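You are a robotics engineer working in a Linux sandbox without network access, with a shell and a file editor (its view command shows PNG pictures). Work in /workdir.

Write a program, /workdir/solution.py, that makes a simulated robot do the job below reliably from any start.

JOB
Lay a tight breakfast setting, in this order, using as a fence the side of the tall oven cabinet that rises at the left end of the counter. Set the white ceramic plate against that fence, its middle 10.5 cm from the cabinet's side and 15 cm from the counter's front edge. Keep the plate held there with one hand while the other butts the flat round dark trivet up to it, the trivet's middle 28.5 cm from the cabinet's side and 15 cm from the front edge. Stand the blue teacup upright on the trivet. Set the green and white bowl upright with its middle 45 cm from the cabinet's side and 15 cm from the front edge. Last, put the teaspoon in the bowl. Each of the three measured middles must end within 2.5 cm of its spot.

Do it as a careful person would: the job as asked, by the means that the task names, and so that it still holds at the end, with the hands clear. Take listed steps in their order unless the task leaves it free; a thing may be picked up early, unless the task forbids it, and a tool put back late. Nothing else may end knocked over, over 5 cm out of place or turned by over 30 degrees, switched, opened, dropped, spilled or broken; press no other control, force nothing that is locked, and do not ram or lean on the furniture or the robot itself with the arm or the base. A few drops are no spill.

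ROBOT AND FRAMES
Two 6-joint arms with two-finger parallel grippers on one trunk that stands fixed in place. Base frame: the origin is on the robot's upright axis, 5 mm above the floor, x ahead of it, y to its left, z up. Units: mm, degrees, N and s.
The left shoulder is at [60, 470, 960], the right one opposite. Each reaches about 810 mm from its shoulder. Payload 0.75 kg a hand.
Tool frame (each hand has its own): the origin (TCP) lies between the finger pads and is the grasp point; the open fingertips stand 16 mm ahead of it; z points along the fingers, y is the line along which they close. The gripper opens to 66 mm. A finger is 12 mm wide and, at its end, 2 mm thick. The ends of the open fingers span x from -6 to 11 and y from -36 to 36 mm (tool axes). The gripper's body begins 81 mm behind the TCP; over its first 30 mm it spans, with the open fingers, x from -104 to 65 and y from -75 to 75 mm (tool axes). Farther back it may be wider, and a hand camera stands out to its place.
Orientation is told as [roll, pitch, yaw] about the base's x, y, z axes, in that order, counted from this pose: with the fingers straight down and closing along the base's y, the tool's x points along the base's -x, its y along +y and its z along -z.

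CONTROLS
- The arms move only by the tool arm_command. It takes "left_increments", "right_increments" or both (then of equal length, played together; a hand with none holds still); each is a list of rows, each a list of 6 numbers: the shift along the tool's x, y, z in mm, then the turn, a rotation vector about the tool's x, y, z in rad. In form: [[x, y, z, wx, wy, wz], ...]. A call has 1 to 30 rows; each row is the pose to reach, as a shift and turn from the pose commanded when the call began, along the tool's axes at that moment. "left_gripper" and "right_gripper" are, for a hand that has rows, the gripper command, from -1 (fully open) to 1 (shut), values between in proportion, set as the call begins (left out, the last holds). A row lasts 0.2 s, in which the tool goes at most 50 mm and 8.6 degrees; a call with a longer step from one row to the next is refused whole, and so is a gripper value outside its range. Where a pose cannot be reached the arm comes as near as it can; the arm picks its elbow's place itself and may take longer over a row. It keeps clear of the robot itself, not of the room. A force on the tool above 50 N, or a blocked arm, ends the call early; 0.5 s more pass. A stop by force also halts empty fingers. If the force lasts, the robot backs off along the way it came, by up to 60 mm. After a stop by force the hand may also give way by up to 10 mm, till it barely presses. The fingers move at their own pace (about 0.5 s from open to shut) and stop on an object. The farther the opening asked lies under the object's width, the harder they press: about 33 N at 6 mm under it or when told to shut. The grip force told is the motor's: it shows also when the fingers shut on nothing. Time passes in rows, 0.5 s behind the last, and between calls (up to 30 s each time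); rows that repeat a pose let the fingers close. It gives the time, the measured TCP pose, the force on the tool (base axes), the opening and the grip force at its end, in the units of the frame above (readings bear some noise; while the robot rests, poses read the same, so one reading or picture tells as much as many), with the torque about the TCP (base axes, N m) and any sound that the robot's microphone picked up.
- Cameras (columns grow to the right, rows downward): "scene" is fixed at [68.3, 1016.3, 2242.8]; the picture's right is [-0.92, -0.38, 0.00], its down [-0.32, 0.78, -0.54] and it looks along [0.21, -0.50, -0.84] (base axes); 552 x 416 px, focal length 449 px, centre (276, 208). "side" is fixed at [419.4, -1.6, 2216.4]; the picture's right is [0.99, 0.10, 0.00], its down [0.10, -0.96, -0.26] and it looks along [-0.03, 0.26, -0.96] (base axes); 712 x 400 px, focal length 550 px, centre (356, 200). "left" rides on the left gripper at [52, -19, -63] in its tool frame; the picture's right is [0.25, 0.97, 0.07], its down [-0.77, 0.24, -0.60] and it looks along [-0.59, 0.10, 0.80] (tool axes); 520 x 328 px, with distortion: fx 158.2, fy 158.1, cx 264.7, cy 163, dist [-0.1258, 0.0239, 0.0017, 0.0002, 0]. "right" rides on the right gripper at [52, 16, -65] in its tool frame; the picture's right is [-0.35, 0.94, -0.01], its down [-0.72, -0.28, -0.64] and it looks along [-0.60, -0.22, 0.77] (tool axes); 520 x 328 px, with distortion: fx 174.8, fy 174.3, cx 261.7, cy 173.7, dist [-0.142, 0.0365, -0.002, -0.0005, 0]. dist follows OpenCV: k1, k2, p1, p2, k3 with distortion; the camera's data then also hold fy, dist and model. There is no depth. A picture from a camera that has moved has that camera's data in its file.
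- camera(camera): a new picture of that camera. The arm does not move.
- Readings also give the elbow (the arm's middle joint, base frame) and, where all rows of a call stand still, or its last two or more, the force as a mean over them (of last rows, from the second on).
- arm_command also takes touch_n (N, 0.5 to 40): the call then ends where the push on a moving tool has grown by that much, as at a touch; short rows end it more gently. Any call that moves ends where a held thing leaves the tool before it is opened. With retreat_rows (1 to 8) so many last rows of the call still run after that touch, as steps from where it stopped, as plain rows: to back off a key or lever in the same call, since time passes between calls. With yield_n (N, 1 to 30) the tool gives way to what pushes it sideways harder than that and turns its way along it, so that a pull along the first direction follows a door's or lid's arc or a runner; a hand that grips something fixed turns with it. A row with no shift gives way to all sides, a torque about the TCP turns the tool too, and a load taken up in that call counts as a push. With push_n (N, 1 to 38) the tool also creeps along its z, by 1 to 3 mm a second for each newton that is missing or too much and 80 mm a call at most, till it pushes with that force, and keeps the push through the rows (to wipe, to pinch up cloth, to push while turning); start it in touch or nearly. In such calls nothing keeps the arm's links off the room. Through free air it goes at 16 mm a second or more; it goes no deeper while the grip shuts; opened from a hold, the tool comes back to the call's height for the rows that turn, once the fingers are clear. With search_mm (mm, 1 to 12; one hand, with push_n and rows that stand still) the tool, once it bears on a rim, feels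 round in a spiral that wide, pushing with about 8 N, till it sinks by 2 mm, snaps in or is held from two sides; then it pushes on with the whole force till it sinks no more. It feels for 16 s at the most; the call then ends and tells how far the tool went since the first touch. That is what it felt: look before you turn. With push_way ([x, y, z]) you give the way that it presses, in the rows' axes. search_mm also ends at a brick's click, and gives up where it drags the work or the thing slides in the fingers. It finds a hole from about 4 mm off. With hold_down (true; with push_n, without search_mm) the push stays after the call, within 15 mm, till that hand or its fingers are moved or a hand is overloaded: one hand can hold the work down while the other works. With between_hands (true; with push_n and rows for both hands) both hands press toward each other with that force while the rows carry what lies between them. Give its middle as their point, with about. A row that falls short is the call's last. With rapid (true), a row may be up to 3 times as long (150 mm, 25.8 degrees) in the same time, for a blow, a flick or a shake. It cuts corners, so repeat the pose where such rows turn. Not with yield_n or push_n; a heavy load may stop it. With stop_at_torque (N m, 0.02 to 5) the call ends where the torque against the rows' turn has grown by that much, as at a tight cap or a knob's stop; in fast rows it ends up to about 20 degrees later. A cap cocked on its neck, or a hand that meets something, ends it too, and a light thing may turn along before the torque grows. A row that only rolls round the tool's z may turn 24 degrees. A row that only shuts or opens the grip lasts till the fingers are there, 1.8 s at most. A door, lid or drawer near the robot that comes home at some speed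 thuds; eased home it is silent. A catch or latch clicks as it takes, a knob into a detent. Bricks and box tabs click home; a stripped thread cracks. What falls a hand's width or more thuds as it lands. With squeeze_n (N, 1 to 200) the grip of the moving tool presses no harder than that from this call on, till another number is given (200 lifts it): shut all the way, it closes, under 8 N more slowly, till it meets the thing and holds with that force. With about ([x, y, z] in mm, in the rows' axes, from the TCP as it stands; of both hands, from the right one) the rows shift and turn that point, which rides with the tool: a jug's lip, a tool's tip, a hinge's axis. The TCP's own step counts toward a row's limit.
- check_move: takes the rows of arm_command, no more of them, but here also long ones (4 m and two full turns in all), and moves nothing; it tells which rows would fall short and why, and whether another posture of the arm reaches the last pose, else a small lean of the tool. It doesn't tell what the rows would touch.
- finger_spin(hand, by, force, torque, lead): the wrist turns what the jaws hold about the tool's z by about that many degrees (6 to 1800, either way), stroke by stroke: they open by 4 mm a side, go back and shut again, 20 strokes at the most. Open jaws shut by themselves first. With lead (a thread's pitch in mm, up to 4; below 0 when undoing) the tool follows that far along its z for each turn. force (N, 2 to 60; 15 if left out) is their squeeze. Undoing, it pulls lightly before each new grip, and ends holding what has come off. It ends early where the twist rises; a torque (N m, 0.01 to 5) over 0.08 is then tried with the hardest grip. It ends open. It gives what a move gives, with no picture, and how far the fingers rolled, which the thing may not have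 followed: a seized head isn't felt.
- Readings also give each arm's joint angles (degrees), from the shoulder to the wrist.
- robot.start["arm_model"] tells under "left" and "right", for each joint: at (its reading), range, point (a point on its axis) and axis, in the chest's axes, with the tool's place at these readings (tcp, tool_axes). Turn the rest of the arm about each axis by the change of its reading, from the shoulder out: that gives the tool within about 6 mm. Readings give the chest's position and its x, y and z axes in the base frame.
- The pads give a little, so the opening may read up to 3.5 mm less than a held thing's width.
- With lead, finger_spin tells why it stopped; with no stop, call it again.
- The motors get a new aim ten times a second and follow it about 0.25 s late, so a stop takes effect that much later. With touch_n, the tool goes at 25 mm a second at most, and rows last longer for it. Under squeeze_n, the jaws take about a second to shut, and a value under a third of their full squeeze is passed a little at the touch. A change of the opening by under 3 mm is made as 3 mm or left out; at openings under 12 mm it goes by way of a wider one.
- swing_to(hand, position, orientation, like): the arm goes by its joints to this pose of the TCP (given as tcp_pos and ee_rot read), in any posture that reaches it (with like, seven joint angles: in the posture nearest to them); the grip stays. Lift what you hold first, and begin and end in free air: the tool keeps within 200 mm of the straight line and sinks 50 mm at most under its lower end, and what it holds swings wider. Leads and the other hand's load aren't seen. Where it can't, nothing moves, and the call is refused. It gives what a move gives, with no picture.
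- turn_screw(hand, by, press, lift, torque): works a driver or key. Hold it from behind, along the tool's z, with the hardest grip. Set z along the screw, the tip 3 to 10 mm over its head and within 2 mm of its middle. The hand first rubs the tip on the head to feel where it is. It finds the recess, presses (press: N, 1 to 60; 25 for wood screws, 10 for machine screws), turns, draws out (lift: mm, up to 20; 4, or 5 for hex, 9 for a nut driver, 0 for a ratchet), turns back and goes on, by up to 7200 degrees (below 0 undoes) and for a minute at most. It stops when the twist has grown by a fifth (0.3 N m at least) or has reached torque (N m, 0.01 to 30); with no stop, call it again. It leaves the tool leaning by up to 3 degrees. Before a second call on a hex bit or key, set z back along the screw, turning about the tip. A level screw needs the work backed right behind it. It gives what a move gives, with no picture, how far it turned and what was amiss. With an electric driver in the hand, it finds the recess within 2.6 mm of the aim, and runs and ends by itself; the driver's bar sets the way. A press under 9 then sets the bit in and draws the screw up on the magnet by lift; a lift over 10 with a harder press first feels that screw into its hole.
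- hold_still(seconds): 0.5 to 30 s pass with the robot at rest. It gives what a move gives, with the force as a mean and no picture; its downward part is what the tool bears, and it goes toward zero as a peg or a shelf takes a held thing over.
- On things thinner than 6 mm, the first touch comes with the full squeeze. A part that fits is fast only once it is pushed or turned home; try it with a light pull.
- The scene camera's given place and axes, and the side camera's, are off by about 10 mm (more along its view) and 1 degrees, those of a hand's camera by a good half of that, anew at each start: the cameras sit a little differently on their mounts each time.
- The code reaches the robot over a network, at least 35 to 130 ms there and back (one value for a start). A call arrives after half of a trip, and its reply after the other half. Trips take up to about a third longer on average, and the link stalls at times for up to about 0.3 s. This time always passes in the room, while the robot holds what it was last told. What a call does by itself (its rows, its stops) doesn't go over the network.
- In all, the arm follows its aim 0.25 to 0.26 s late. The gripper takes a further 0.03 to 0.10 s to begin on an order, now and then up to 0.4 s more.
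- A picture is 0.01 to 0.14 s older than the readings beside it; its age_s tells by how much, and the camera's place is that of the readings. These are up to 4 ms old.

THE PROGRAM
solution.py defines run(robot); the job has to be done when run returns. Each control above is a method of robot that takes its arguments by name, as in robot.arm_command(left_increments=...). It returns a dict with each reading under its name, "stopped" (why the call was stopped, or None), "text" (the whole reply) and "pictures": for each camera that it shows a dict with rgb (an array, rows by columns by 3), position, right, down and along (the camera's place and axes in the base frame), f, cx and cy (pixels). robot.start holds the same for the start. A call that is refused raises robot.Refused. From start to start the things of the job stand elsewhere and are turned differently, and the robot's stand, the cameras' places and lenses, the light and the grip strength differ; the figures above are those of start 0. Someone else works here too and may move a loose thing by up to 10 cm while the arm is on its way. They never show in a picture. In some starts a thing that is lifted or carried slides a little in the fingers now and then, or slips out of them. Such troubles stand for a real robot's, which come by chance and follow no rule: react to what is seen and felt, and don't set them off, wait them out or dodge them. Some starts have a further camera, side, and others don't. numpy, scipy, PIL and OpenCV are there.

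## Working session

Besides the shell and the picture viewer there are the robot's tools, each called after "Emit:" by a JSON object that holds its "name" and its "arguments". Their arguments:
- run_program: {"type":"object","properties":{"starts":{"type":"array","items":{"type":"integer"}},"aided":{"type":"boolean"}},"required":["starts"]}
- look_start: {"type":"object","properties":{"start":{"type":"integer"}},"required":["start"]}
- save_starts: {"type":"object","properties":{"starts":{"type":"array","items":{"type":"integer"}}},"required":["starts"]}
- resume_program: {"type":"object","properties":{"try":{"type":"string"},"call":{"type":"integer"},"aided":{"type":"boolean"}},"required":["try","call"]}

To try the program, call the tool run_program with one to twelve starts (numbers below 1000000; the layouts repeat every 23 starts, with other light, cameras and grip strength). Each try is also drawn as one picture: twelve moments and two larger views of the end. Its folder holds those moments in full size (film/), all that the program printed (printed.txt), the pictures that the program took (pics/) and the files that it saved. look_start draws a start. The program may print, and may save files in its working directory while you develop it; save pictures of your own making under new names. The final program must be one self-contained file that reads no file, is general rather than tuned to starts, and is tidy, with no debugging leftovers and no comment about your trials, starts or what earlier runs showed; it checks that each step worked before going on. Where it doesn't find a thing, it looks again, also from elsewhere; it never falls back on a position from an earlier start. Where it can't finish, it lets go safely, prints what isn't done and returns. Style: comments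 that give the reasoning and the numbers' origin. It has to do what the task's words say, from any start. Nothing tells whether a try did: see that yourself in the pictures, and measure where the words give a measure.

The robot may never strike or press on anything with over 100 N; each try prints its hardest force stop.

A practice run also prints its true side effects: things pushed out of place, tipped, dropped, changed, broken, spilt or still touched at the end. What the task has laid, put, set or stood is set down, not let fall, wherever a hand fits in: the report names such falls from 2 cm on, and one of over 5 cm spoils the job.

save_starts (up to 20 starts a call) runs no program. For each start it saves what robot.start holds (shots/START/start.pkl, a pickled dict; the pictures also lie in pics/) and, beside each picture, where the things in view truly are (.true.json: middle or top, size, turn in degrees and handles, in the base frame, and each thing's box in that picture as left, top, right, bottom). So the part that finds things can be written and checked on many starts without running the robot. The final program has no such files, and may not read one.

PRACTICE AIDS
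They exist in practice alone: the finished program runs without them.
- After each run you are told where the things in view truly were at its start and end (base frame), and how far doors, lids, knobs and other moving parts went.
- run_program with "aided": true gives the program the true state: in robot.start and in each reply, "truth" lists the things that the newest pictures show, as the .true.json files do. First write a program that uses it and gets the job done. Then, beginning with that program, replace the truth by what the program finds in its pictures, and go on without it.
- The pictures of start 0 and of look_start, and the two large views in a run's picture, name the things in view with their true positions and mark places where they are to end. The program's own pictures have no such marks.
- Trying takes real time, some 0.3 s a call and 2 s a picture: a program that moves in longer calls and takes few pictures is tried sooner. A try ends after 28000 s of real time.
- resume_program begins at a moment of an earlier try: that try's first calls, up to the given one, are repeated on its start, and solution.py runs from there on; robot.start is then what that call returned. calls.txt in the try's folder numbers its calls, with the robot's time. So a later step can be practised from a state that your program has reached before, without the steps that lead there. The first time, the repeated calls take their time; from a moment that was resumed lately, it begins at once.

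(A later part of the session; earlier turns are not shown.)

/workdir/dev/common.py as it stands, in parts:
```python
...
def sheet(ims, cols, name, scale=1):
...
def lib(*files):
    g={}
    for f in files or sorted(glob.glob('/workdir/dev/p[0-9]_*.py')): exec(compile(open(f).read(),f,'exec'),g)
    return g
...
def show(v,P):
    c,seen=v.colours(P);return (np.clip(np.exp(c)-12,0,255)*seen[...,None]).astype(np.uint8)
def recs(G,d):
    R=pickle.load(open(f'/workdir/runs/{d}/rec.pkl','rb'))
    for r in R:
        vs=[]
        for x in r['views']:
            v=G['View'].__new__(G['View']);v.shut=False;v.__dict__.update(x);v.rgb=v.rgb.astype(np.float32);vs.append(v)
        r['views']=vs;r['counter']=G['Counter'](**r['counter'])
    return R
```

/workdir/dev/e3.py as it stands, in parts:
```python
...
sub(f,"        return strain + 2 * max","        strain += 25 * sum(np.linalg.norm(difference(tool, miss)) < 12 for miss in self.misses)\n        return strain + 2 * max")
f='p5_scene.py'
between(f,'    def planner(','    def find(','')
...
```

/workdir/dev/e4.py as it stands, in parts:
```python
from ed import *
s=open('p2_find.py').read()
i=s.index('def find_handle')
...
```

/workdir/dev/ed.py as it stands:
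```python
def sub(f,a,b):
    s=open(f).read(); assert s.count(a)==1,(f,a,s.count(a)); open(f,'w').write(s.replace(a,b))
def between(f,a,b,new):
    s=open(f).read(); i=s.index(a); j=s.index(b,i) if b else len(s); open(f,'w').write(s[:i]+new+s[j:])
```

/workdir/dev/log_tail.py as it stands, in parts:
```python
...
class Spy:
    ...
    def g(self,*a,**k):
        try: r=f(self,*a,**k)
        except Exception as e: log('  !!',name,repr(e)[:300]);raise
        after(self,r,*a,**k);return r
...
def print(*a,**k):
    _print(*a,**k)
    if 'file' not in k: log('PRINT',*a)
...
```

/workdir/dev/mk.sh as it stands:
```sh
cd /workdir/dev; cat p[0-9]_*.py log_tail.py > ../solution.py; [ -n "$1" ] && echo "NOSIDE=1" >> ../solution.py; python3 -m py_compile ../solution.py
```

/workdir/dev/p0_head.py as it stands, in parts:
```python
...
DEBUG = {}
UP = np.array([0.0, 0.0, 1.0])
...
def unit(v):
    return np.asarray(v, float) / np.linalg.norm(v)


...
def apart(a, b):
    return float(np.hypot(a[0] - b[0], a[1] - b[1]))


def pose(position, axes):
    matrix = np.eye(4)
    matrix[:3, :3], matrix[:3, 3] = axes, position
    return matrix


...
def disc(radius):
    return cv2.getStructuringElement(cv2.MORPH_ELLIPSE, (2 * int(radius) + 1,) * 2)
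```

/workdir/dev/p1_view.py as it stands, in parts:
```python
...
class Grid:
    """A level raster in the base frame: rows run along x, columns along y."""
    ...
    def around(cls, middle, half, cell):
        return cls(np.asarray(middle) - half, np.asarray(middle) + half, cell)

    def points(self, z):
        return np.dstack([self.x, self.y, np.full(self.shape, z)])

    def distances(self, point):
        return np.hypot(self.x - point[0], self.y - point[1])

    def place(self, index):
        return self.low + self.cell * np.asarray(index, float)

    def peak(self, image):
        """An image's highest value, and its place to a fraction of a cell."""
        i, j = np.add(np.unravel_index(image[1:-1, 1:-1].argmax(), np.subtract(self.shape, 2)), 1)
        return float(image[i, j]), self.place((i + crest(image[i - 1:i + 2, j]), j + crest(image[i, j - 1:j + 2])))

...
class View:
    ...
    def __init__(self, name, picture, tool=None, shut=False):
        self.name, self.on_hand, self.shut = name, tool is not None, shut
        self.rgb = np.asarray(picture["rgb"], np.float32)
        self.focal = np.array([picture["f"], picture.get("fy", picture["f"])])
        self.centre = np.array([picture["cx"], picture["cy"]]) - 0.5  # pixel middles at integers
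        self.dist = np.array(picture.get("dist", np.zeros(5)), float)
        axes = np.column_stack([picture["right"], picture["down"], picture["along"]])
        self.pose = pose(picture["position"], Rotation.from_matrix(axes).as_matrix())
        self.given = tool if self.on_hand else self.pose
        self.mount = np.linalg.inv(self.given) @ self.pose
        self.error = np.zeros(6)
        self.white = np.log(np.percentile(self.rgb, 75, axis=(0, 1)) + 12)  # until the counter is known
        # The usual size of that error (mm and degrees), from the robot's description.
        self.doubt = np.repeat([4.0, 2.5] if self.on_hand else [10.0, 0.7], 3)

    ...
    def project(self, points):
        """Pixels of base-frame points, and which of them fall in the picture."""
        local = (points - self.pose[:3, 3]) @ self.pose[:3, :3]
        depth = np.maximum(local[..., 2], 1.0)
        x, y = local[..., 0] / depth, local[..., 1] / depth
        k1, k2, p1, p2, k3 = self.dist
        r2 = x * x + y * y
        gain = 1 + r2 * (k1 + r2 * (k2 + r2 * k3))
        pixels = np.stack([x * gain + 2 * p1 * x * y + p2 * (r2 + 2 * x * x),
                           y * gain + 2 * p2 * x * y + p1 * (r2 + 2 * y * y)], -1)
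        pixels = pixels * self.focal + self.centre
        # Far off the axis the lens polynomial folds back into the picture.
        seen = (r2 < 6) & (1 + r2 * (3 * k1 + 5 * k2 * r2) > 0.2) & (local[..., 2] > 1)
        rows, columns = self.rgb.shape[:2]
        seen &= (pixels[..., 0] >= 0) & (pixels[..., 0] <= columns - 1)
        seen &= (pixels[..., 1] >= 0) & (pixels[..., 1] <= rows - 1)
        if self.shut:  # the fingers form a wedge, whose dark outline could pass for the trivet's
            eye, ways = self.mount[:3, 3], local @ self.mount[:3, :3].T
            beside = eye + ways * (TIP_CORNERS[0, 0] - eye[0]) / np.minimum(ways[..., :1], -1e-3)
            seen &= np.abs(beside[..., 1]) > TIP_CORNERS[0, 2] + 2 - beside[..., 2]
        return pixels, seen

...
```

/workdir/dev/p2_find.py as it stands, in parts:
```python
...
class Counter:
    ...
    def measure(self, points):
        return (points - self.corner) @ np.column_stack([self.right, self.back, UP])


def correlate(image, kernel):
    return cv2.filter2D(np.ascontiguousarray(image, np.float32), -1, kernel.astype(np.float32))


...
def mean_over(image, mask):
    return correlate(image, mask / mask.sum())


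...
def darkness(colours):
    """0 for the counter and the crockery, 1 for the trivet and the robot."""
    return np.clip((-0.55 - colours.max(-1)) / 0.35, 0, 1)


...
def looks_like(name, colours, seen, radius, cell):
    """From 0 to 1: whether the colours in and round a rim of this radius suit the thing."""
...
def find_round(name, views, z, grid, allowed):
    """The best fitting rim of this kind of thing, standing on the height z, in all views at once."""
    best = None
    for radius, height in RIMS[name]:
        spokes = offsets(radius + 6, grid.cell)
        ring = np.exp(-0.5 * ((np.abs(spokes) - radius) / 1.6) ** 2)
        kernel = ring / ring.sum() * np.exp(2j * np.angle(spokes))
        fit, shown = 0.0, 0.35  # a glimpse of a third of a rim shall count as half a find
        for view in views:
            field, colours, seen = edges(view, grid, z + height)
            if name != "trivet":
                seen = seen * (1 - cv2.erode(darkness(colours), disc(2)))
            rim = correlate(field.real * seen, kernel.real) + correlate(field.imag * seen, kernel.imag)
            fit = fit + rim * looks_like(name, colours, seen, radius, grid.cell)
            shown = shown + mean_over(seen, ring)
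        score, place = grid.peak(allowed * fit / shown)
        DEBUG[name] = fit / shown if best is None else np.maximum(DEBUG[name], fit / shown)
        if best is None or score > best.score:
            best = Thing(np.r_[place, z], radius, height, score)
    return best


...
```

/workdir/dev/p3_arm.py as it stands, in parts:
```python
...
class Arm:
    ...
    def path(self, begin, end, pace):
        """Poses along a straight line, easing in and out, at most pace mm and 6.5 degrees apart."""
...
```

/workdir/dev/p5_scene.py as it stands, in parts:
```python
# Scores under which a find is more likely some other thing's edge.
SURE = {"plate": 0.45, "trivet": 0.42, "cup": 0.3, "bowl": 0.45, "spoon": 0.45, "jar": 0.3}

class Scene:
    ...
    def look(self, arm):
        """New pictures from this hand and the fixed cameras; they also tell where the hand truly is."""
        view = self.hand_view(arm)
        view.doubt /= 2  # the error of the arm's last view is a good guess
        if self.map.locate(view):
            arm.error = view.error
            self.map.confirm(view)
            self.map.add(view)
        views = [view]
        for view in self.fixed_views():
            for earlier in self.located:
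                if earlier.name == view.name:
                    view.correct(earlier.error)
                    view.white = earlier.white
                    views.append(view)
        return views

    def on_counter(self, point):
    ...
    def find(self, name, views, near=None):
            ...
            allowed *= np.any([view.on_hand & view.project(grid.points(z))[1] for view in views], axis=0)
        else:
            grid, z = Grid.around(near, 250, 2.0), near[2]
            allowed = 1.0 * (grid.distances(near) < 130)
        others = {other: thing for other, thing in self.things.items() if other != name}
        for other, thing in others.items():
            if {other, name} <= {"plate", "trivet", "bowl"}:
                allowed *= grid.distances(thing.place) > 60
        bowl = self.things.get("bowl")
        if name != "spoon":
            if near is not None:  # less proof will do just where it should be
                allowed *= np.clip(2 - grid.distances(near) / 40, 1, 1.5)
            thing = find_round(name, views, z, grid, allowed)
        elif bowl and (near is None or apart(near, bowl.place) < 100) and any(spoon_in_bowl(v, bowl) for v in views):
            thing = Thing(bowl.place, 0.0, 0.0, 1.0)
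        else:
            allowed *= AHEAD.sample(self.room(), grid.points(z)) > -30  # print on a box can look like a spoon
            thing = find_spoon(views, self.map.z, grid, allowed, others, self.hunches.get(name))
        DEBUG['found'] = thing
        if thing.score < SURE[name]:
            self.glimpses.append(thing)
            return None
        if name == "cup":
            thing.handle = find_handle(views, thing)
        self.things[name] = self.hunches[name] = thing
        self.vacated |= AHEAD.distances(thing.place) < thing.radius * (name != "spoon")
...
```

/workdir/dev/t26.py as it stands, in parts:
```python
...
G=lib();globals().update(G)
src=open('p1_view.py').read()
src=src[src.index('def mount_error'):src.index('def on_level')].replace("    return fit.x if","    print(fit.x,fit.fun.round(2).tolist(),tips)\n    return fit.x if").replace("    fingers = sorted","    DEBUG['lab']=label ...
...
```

```bash
cd /workdir/dev; cat > t69.py <<'E'
from common import *
import sys,os
G=lib();globals().update(G)
rows=[]
for d in sorted(glob.glob('/workdir/runs/03[13]_*')+glob.glob('/workdir/runs/029_*')):
    if not os.path.exists(d+'/rec.pkl'): continue
    d=os.path.basename(d)
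    R=recs(G,d)
    for k,r in enumerate(R):
        name=r['name']
        if name in('spoon','jar') or len(r['views'])>3 or r['near'] is None: continue
        c=np.r_[r['found']['place'][:2],r['near'][2]];g=Grid.around(c,250,2.0)
        v=r['views'][:1]
        t=find_round(name,v,c[2],g,1.0*(g.distances(c)<15))
        m=DEBUG[name]*(g.distances(c)>25)*(g.distances(c)<130)
        rows.append((d,k,name,r['found']['score'],t.score,m.max(),apart(t.place,c)))
    print(d,flush=True,end=' ')
pickle.dump(rows,open('/tmp/rows.pkl','wb'))
for n in('plate','trivet','cup','bowl'):
    X=np.array([r[3:] for r in rows if r[2]==n])
    print('\n',n,len(X));np.set_printoptions(precision=2)
    print(np.percentile(X,[0,5,25,50,75,95,100],axis=0).T)
    print([(r[0],r[1],round(r[4],2),round(r[5],2)) for r in rows if r[2]==n and r[5]>SURE[n]/1.5])
E
python3 t69.py
```

```text
029_start1 029_start12 029_start13 029_start2 029_start6 029_start7 029_start8 029_start9 031_start18 031_start2 031_start32 031_start7 031_start8 031_start9 033_start0 033_start10 033_start13 033_start15 033_start19 033_start3 033_start4 033_start6 
 plate 146
[[ 0.17  0.66  0.84  0.94  1.04  1.13  1.18]
 [ 0.    0.15  0.36  0.49  0.59  0.66  0.68]
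 [ 0.05  0.19  0.22  0.26  0.32  0.39  0.43]
 [ 0.07  0.21  0.67  2.12  7.06 13.35 13.63]]
[('029_start1', 8, 0.29, np.float32(0.32)), ('029_start1', 9, 0.28, np.float32(0.33)), ('029_start1', 19, 0.65, np.float32(0.35)), ('029_start12', 19, 0.5, np.float32(0.3)), ('029_start13', 7, 0.39, np.float32(0.36)), ('029_start13', 17, 0.66, np.float32(0.35)), ('029_start13', 24, 0.68, np.float32(0.32)), ('029_start2', 23, 0.59, np.float32(0.37)), ('029_start2', 28, 0.59, np.float32(0.34)), ('029_start6', 17, 0.36, np.float32(0.37)), ('029_start6', 25, 0.66, np.float32(0.37)), ('029_start6', 37, 0.53, np.float32(0.31)), ('029_start7', 25, 0.63, np.float32(0.33)), ('029_start8', 8, 0.48, np.float32(0.31)), ('029_start8', 29, 0.65, np.float32(0.34)), ('029_start9', 7, 0.5, np.float32(0.39)), ('029_start9', 8, 0.37, np.float32(0.43)), ('029_start9', 9, 0.36, np.float32(0.4)), ('029_start9', 31, 0.68, np.float32(0.39)), ('031_start18', 6, 0.36, np.float32(0.3)), ('031_start2', 19, 0.66, np.float32(0.33)), ('031_start32', 7, 0.42, np.float32(0.38)), ('031_start32', 8, 0.32, np.float32(0.32)), ('031_start32', 9, 0.34, np.float32(0.33)), ('031_start7', 18, 0.61, np.float32(0.39)), ('031_start7', 24, 0.59, np.float32(0.32)), ('031_start8', 18, 0.65, np.float32(0.38)), ('031_start8', 24, 0.66, np.float32(0.33)), ('031_start9', 6, 0.62, np.float32(0.31)), ('031_start9', 7, 0.39, np.float32(0.43)), ('031_start9', 8, 0.34, np.float32(0.4)), ('031_start9', 9, 0.35, np.float32(0.39)), ('031_start9', 23, 0.67, np.float32(0.34)), ('033_start0', 9, 0.4, np.float32(0.32)), ('033_start10', 7, 0.33, np.float32(0.38)), ('033_start10', 29, 0.51, np.float32(0.31)), ('033_start13', 7, 0.57, np.float32(0.32)), ('033_start13', 24, 0.67, np.float32(0.35)), ('033_start15', 8, 0.18, np.float32(0.34)), ('033_start15',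 9, 0.21, np.float32(0.41)), ('033_start19', 18, 0.66, np.float32(0.37)), ('033_start19', 23, 0.67, np.float32(0.36)), ('033_start3', 17, 0.45, np.float32(0.4)), ('033_start4', 18, 0.62, np.float32(0.35)), ('033_start6', 15, 0.37, np.float32(0.38)), ('033_start6', 22, 0.65, np.float32(0.34))]

 trivet 305
[[  0.27   0.49   0.69   0.86   1.03   1.18   1.24]
 [  0.     0.     0.33   0.47   0.56   0.72   0.73]
 [  0.     0.08   0.18   0.22   0.25   0.32   0.38]
 [  0.46   1.3    3.41   7.3   11.26 350.72 350.72]]
[('029_start1', 10, 0.7, np.float32(0.38)), ('029_start1', 11, 0.48, np.float32(0.33)), ('029_start1', 12, 0.46, np.float32(0.3)), ('029_start1', 13, 0.46, np.float32(0.28)), ('029_start1', 14, 0.46, np.float32(0.29)), ('029_start13', 18, 0.72, np.float32(0.32)), ('029_start13', 19, 0.5, np.float32(0.29)), ('029_start2', 16, 0.43, np.float32(0.33)), ('029_start2', 18, 0.72, np.float32(0.28)), ('029_start2', 21, 0.42, np.float32(0.32)), ('029_start6', 18, 0.72, np.float32(0.35)), ('029_start6', 19, 0.59, np.float32(0.33)), ('029_start7', 10, 0.72, np.float32(0.29)), ('029_start7', 13, 0.45, np.float32(0.3)), ('029_start7', 19, 0.71, np.float32(0.35)), ('029_start7', 20, 0.52, np.float32(0.32)), ('029_start7', 26, 0.7, np.float32(0.31)), ('029_start8', 19, 0.41, np.float32(0.35)), ('029_start8', 20, 0.43, np.float32(0.34)), ('029_start8', 21, 0.47, np.float32(0.31)), ('029_start8', 23, 0.71, np.float32(0.31)), ('029_start8', 24, 0.5, np.float32(0.33)), ('029_start9', 10, 0.73, np.float32(0.32)), ('029_start9', 15, 0.49, np.float32(0.34)), ('029_start9', 22, 0.72, np.float32(0.29)), ('031_start18', 11, 0.46, np.float32(0.28)), ('031_start7', 10, 0.72, np.float32(0.31)), ('031_start7', 11, 0.49, np.float32(0.29)), ('031_start7', 12, 0.45, np.float32(0.29)), ('031_start7',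 13, 0.45, np.float32(0.29)), ('031_start7', 16, 0.4, np.float32(0.28)), ('031_start7', 19, 0.71, np.float32(0.32)), ('031_start7', 20, 0.57, np.float32(0.33)), ('031_start8', 19, 0.72, np.float32(0.3)), ('031_start9', 16, 0.42, np.float32(0.35)), ('031_start9', 17, 0.39, np.float32(0.33)), ('031_start9', 18, 0.38, np.float32(0.34)), ('031_start9', 21, 0.45, np.float32(0.29)), ('031_start9', 26, 0.53, np.float32(0.32)), ('033_start19', 21, 0.41, np.float32(0.28)), ('033_start3', 13, 0.46, np.float32(0.32)), ('033_start6', 16, 0.72, np.float32(0.36))]

 cup 96
[[ 0.3   0.52  0.74  0.87  0.98  1.1   1.11]
 [ 0.14  0.29  0.46  0.54  0.59  0.62  0.64]
 [ 0.21  0.23  0.26  0.3   0.36  0.47  0.63]
 [ 0.08  0.22  0.53  0.88  1.63  6.79 13.34]]
[('029_start1', 20, 0.53, np.float32(0.29)), ('029_start1', 21, 0.48, np.float32(0.28)), ('029_start1', 22, 0.27, np.float32(0.41)), ('029_start1', 24, 0.58, np.float32(0.29)), ('029_start1', 34, 0.58, np.float32(0.34)), ('029_start12', 20, 0.55, np.float32(0.24)), ('029_start12', 21, 0.46, np.float32(0.27)), ('029_start12', 23, 0.64, np.float32(0.27)), ('029_start12', 33, 0.56, np.float32(0.27)), ('029_start13', 25, 0.59, np.float32(0.46)), ('029_start13', 26, 0.37, np.float32(0.3)), ('029_start13', 28, 0.63, np.float32(0.34)), ('029_start13', 38, 0.6, np.float32(0.24)), ('029_start2', 29, 0.6, np.float32(0.3)), ('029_start2', 30, 0.46, np.float32(0.34)), ('029_start2', 32, 0.6, np.float32(0.31)), ('029_start2', 42, 0.59, np.float32(0.26)), ('029_start6', 26, 0.5, np.float32(0.22)), ('029_start6', 27, 0.33, np.float32(0.4)), ('029_start6', 29, 0.44, np.float32(0.38)), ('029_start6', 39, 0.53, np.float32(0.34)), ('029_start7', 33, 0.61, np.float32(0.26)), ('029_start7', 34, 0.5, np.float32(0.27)), ('029_start7', 36, 0.54, np.float32(0.22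)), ('029_start7', 49, 0.56, np.float32(0.42)), ('029_start8', 30, 0.54, np.float32(0.27)), ('029_start8', 31, 0.3, np.float32(0.34)), ('029_start8', 32, 0.6, np.float32(0.61)), ('029_start8', 33, 0.55, np.float32(0.54)), ('029_start8', 34, 0.37, np.float32(0.47)), ('029_start8', 36, 0.54, np.float32(0.28)), ('029_start8', 49, 0.55, np.float32(0.31)), ('029_start9', 32, 0.16, np.float32(0.26)), ('029_start9', 33, 0.62, np.float32(0.23)), ('029_start9', 34, 0.36, np.float32(0.35)), ('029_start9', 35, 0.14, np.float32(0.29)), ('029_start9', 37, 0.58, np.float32(0.4)), ('031_start18', 19, 0.43, np.float32(0.23)), ('031_start18', 20, 0.33, np.float32(0.36)), ('031_start18', 22, 0.6, np.float32(0.35)), ('031_start18', 35, 0.52, np.float32(0.26)), ('031_start2', 20, 0.61, np.float32(0.27)), ('031_start2', 21, 0.51, np.float32(0.28)), ('031_start2', 23, 0.58, np.float32(0.36)), ('031_start2', 39, 0.6, np.float32(0.24)), ('031_start32', 25, 0.51, np.float32(0.32)), ('031_start32', 26, 0.26, np.float32(0.28)), ('031_start32', 28, 0.56, np.float32(0.36)), ('031_start32', 38, 0.59, np.float32(0.23)), ('031_start7', 25, 0.6, np.float32(0.26)), ('031_start7', 26, 0.49, np.float32(0.26)), ('031_start7', 28, 0.52, np.float32(0.21)), ('031_start7', 41, 0.57, np.float32(0.38)), ('031_start8', 25, 0.42, np.float32(0.3)), ('031_start8', 26, 0.33, np.float32(0.32)), ('031_start8', 27, 0.62, np.float32(0.63)), ('031_start8', 28, 0.5, np.float32(0.6)), ('031_start8', 29, 0.38, np.float32(0.45)), ('031_start8', 31, 0.54, np.float32(0.26)), ('031_start8', 44, 0.54, np.float32(0.32)), ('031_start9', 24, 0.4, np.float32(0.37)), ('031_start9', 25, 0.18, np.float32(0.24)), ('031_start9', 27, 0.46, np.float32(0.3)), ('031_start9', 28, 0.59, np.float32(0.25)), ('031_start9', 29, 0.44, np.float32(0.26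)), ('031_start9', 30, 0.57, np.float32(0.35)), ('031_start9', 44, 0.64, np.float32(0.28)), ('033_start10', 18, 0.53, np.float32(0.33)), ('033_start10', 19, 0.51, np.float32(0.33)), ('033_start10', 21, 0.57, np.float32(0.42)), ('033_start10', 31, 0.59, np.float32(0.35)), ('033_start13', 25, 0.59, np.float32(0.44)), ('033_start13', 26, 0.36, np.float32(0.35)), ('033_start13', 28, 0.61, np.float32(0.36)), ('033_start13', 38, 0.56, np.float32(0.33)), ('033_start15', 31, 0.57, np.float32(0.27)), ('033_start15', 32, 0.37, np.float32(0.3)), ('033_start15', 34, 0.57, np.float32(0.4)), ('033_start15', 44, 0.6, np.float32(0.38)), ('033_start19', 24, 0.48, np.float32(0.23)), ('033_start19', 25, 0.38, np.float32(0.35)), ('033_start19', 27, 0.57, np.float32(0.39)), ('033_start19', 41, 0.56, np.float32(0.29)), ('033_start3', 18, 0.61, np.float32(0.26)), ('033_start3', 19, 0.48, np.float32(0.36)), ('033_start3', 21, 0.62, np.float32(0.37)), ('033_start3', 31, 0.61, np.float32(0.34)), ('033_start4', 19, 0.48, np.float32(0.36)), ('033_start4', 20, 0.37, np.float32(0.37)), ('033_start4', 22, 0.54, np.float32(0.31)), ('033_start4', 32, 0.6, np.float32(0.28)), ('033_start6', 23, 0.49, np.float32(0.26)), ('033_start6', 24, 0.45, np.float32(0.28)), ('033_start6', 25, 0.32, np.float32(0.25)), ('033_start6', 27, 0.53, np.float32(0.25)), ('033_start6', 37, 0.58, np.float32(0.22))]

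 bowl 109
[[ 0.59  0.71  0.91  0.96  1.02  1.06  1.11]
 [ 0.22  0.34  0.45  0.55  0.58  0.64  0.65]
 [ 0.21  0.24  0.28  0.31  0.36  0.39  0.45]
 [ 0.12  0.37  1.09  1.61  2.19  6.73 12.76]]
[('029_start1', 25, 0.65, np.float32(0.32)), ('029_start1', 30, 0.4, np.float32(0.34)), ('029_start1', 35, 0.51, np.float32(0.44)), ('029_start12', 25, 0.5, np.float32(0.3)), ('029_start12', 26, 0.57, np.float32(0.34)), ('029_start12', 29, 0.38, np.float32(0.4)), ('029_start12', 34, 0.44, np.float32(0.39)), ('029_start13', 34, 0.38, np.float32(0.33)), ('029_start13', 39, 0.5, np.float32(0.39)), ('029_start2', 38, 0.33, np.float32(0.41)), ('029_start2', 43, 0.45, np.float32(0.38)), ('029_start6', 32, 0.65, np.float32(0.31)), ('029_start6', 35, 0.38, np.float32(0.43)), ('029_start6', 40, 0.5, np.float32(0.36)), ('029_start7', 37, 0.6, np.float32(0.31)), ('029_start7', 38, 0.58, np.float32(0.33)), ('029_start7', 45, 0.43, np.float32(0.31)), ('029_start7', 50, 0.47, np.float32(0.38)), ('029_start8', 45, 0.46, np.float32(0.31)), ('029_start8', 50, 0.48, np.float32(0.39)), ('029_start9', 38, 0.64, np.float32(0.34)), ('029_start9', 39, 0.51, np.float32(0.32)), ('029_start9', 43, 0.57, np.float32(0.34)), ('031_start18', 23, 0.61, np.float32(0.31)), ('031_start18', 36, 0.46, np.float32(0.39)), ('031_start2', 25, 0.57, np.float32(0.37)), ('031_start2', 35, 0.33, np.float32(0.38)), ('031_start2', 40, 0.4, np.float32(0.38)), ('031_start32', 29, 0.65, np.float32(0.32)), ('031_start32', 31, 0.53, np.float32(0.35)), ('031_start32', 34, 0.31, np.float32(0.35)), ('031_start32', 39, 0.45, np.float32(0.37)), ('031_start7', 30, 0.59, np.float32(0.33)), ('031_start7', 37, 0.38, np.float32(0.33)), ('031_start7', 42, 0.46, np.float32(0.37)), ('031_start8', 45, 0.5, np.float32(0.39)), ('031_start9', 32, 0.55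, np.float32(0.34)), ('031_start9', 36, 0.55, np.float32(0.31)), ('031_start9', 39, 0.34, np.float32(0.34)), ('031_start9', 45, 0.46, np.float32(0.39)), ('033_start10', 23, 0.54, np.float32(0.31)), ('033_start10', 24, 0.57, np.float32(0.35)), ('033_start10', 32, 0.45, np.float32(0.39)), ('033_start13', 34, 0.37, np.float32(0.34)), ('033_start13', 39, 0.47, np.float32(0.39)), ('033_start15', 40, 0.36, np.float32(0.36)), ('033_start15', 45, 0.42, np.float32(0.38)), ('033_start19', 28, 0.6, np.float32(0.32)), ('033_start19', 29, 0.59, np.float32(0.33)), ('033_start19', 30, 0.54, np.float32(0.32)), ('033_start19', 37, 0.33, np.float32(0.39)), ('033_start19', 42, 0.46, np.float32(0.38)), ('033_start3', 22, 0.61, np.float32(0.31)), ('033_start3', 23, 0.6, np.float32(0.37)), ('033_start3', 32, 0.4, np.float32(0.39)), ('033_start4', 23, 0.59, np.float32(0.31)), ('033_start4', 33, 0.42, np.float32(0.39)), ('033_start6', 28, 0.6, np.float32(0.31)), ('033_start6', 33, 0.4, np.float32(0.45)), ('033_start6', 38, 0.4, np.float32(0.36))]
```

```bash
cd /workdir/dev; mkdir -p bak33; cp p[0-9]_*.py bak33/; cat ed.py; python3 - <<'E'
from ed import *
sub('p2_find.py','''            if name != "trivet":
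                seen''','''            if name != "trivet" or not view.on_hand:  # what the black robot hides doesn't count against it
                seen''')
sub('p1_view.py','''        self.error = np.zeros(6)
        self.white''','''        self.error = np.zeros(6)
        self.corner = None  # of the cabinet, if this camera has to look round it
        self.white''')
sub('p1_view.py','''        if self.shut:  # the''','''        if self.corner is not None:
            seen &= (points - self.corner) @ unit(np.cross(self.corner - self.pose[:3, 3], UP)) > 0
        if self.shut:  # the''')
sub('p5_scene.py','''                    view.white = earlier.white
''','''                    view.white = earlier.white
                    if self.counter.measure(view.pose[:3, 3])[0] < 0:
                        view.corner = self.counter.corner
''')
sub('p5_scene.py','''            if near is not None:  # less proof will do just where it should be
                allowed *= np.clip(2 - grid.distances(near) / 40, 1, 1.5)
''','''            if near is not None:  # less proof will do just where it should be
                allowed *= np.clip(2 - grid.distances(near) / 40, 1, 1.5)
            elif hunch:
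                allowed *= np.clip(2 - grid.distances(hunch.place) / 25, 1, 1.3)
''')
sub('p5_scene.py','''        bowl = self.things.get("bowl")
''','''        bowl, hunch = self.things.get("bowl"), self.hunches.get(name)
''')
sub('p5_scene.py','''others, self.hunches.get(name))''','''others, hunch)''')
sub('common.py','v.shut=False;','v.shut=False;v.corner=None;')
E
cat > t70.py <<'E'
from common import *
import os
G=lib();O=lib(*sorted(glob.glob('bak33/p*.py')));globals().update(G)
R=recs(G,'033_start0');ims=[]
for k in (7,9,10,12,13):
    r=R[k];c=r['found']['place'];g=Grid.around(c,180,2.0);v=r['views'][1];v.corner=r['counter'].corner
    print(k,round(r['found']['score'],2),round(find_round('plate',r['views'],r['z'],g,1.0*(g.distances(c)<30)).score,2),r['counter'].measure(v.pose[:3,3]))
    ims.append(show(v,Grid.around(c,150,1.).points(r['z']+20))[::-1,::-1])
sheet(ims,5,'/tmp/a.png')
rows=[]
for d in sorted(glob.glob('/workdir/runs/03[13]_*')):
    d=os.path.basename(d)
    for k,r in enumerate(recs(G,d)):
        if r['name']!='trivet' or r['near'] is None: continue
        c=r['found']['place'];g=Grid.around(c,250,2.0);row=[]
        for L in (O,G):
            t=L['find_round']('trivet',r['views'],c[2],g,1.0*(g.distances(c)<15))
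            row+=[t.score,(L['DEBUG']['trivet']*(g.distances(c)>22)*(g.distances(c)<130)).max(),apart(t.place,c)]
        rows.append(row)
        if row[4]>0.85*row[3]: print(d,k,np.round(row,2).tolist())
np.set_printoptions(precision=2);print(np.percentile(rows,[0,5,25,50,75,95,100],axis=0).T)
E
python3 t70.py | tail -50
```

```text
def sub(f,a,b):
    s=open(f).read(); assert s.count(a)==1,(f,a,s.count(a)); open(f,'w').write(s.replace(a,b))
def between(f,a,b,new):
    s=open(f).read(); i=s.index(a); j=s.index(b,i) if b else len(s); open(f,'w').write(s[:i]+new+s[j:])
7 0.88 0.55 [-215.  -139.3 1297.2]
9 0.25 0.41 [-215.  -139.3 1297.2]
10 0.28 0.44 [-215.  -139.3 1297.2]
12 0.39 0.54 [-215.  -139.3 1297.2]
13 0.34 0.52 [-215.  -139.3 1297.2]
031_start18 17 [0.23, 0.3, 0.18, 0.25, 0.25, 0.61]
031_start32 27 [0.3, 0.23, 0.12, 0.22, 0.2, 12.37]
031_start9 17 [0.59, 0.3, 0.38, 0.44, 0.38, 7.83]
033_start10 20 [0.45, 0.29, 0.32, 0.34, 0.29, 6.17]
033_start15 20 [0.26, 0.26, 0.26, 0.31, 0.32, 7.79]
033_start4 16 [0.45, 0.3, 4.48, 0.34, 0.32, 10.68]
[[ 0.19  0.31  0.45  0.57  0.68  0.78  0.83]
 [ 0.13  0.19  0.23  0.26  0.29  0.32  0.36]
 [ 0.01  0.04  0.1   0.18  0.31  0.7   4.48]
 [ 0.14  0.26  0.41  0.48  0.58  0.67  0.76]
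 [ 0.08  0.1   0.18  0.21  0.26  0.34  0.38]
 [ 0.41  0.86  3.86  4.88  6.27  9.01 12.99]]
```

View /tmp/a.png

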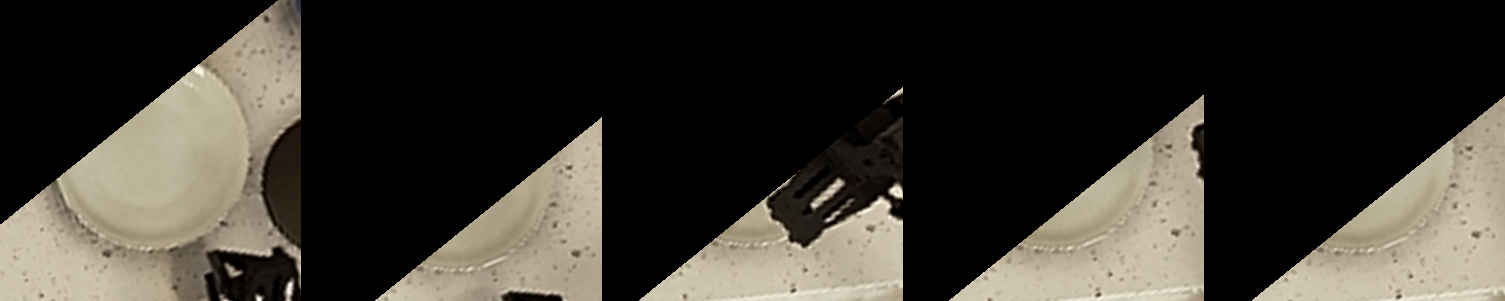

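```bash
cd /workdir/dev; python3 - <<'E'
from ed import *
between('p2_find.py','''            if name != "trivet" or not''','''        score, place = grid.peak(allowed * fit / shown)''','''            # What the black robot hides doesn't count; in a close view the trivet itself would pass for that.
            clear = seen * (1 - cv2.erode(darkness(colours), disc(2)) * (name != "trivet" or not view.on_hand))
            rim = correlate(field.real * clear, kernel.real) + correlate(field.imag * clear, kernel.imag)
            fit = fit + rim * looks_like(name, colours, seen if name == "trivet" else clear, radius, grid.cell)
            shown = shown + mean_over(clear, ring)
''')
E
python3 t70.py | tail -12
```

```text
7 0.88 0.55 [-215.  -139.3 1297.2]
9 0.25 0.41 [-215.  -139.3 1297.2]
10 0.28 0.44 [-215.  -139.3 1297.2]
12 0.39 0.54 [-215.  -139.3 1297.2]
13 0.34 0.52 [-215.  -139.3 1297.2]
031_start18 17 [0.23, 0.3, 0.18, 0.3, 0.4, 2.04]
[[ 0.19  0.31  0.45  0.57  0.68  0.78  0.83]
 [ 0.13  0.19  0.23  0.26  0.29  0.32  0.36]
 [ 0.01  0.04  0.1   0.18  0.31  0.7   4.48]
 [ 0.29  0.44  0.58  0.67  0.74  0.82  0.84]
 [ 0.14  0.21  0.27  0.32  0.37  0.42  0.48]
 [ 0.03  0.15  0.37  0.67  1.71  5.04 12.77]]
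```

```bash
cd /workdir/dev; cat > t71.py <<'E'
from common import *
import os
G=lib();O=lib(*sorted(glob.glob('bak33/p*.py')));globals().update(G)
rows=[]
for d in sorted(glob.glob('/workdir/runs/03[13]_*')):
    d=os.path.basename(d);E=[];ks=[]
    for k,r in enumerate(recs(G,d)):
        if r['name']!='trivet' or r['near'] is None: continue
        c=r['near'];g=Grid.around(c,250,2.0);row=[];al=1.0*(g.distances(c)<130)*np.clip(2-g.distances(c)/40,1,1.5)
        for L in (O,G):
            t=L['find_round']('trivet',r['views'],c[2],g,al)
            row+=[*(t.place[:2]-r['truth']['round trivet']['centre'][:2]),t.score]
        E.append(row);ks.append(k)
    if not E: continue
    E=np.array(E);m=np.median(E[:,:2],0)
    for k,e in zip(ks,E):
        a,b=np.hypot(*(e[:2]-m)),np.hypot(*(e[3:5]-m));rows.append((a,b,e[2],e[5]))
        if max(a,b)>9 or e[5]<0.6: print(d,k,np.round(rows[-1],2).tolist())
np.set_printoptions(precision=2);print(np.percentile(rows,[0,5,25,50,75,95,100],axis=0).T)
E
python3 t71.py | tail -32; grep " find " ../runs/031_start18/log.txt | sed -n 17,20p | cut -c1-120
```

```text
031_start18 17 [21.13, 21.12, 0.34, 0.45]
031_start18 21 [6.64, 8.16, 0.44, 0.49]
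031_start32 27 [5.4, 1.24, 0.45, 0.43]
033_start15 43 [2.81, 2.9, 0.48, 0.47]
033_start19 26 [2.3, 1.76, 0.56, 0.54]
033_start4 21 [1.56, 1.26, 0.51, 0.55]
[[ 0.    0.32  0.93  1.88  2.84  5.95 21.13]
 [ 0.08  0.35  1.06  1.74  2.66  5.07 21.12]
 [ 0.27  0.45  0.66  0.83  1.    1.17  1.24]
 [ 0.43  0.66  0.84  1.    1.1   1.22  1.25]]
  find trivet OK 0.83 r72.0 [290. 154.   0.]  TRUE [282. 150.] z[-1. 11.] tilt 0 yaw -92.0
  find trivet NO 0.34 r72.0 [254. 153.   0.]  TRUE [265. 147.] z[-1. 11.] tilt 0 yaw -93.0
  find trivet OK 0.68 r75.0 [275. 148.   0.]  TRUE [264. 146.] z[-1. 11.] tilt 0 yaw -93.0
  find cup OK 0.77 r42.0 [485. 280.   0.] -100 TRUE [478. 274.] z[ 0. 62.] tilt 0 yaw -101.0
```

```bash
cd /workdir/dev; sed -i 's/"trivet": 0.42/"trivet": 0.45/' p5_scene.py; sh mk.sh 1
```

```text
(no output)
```

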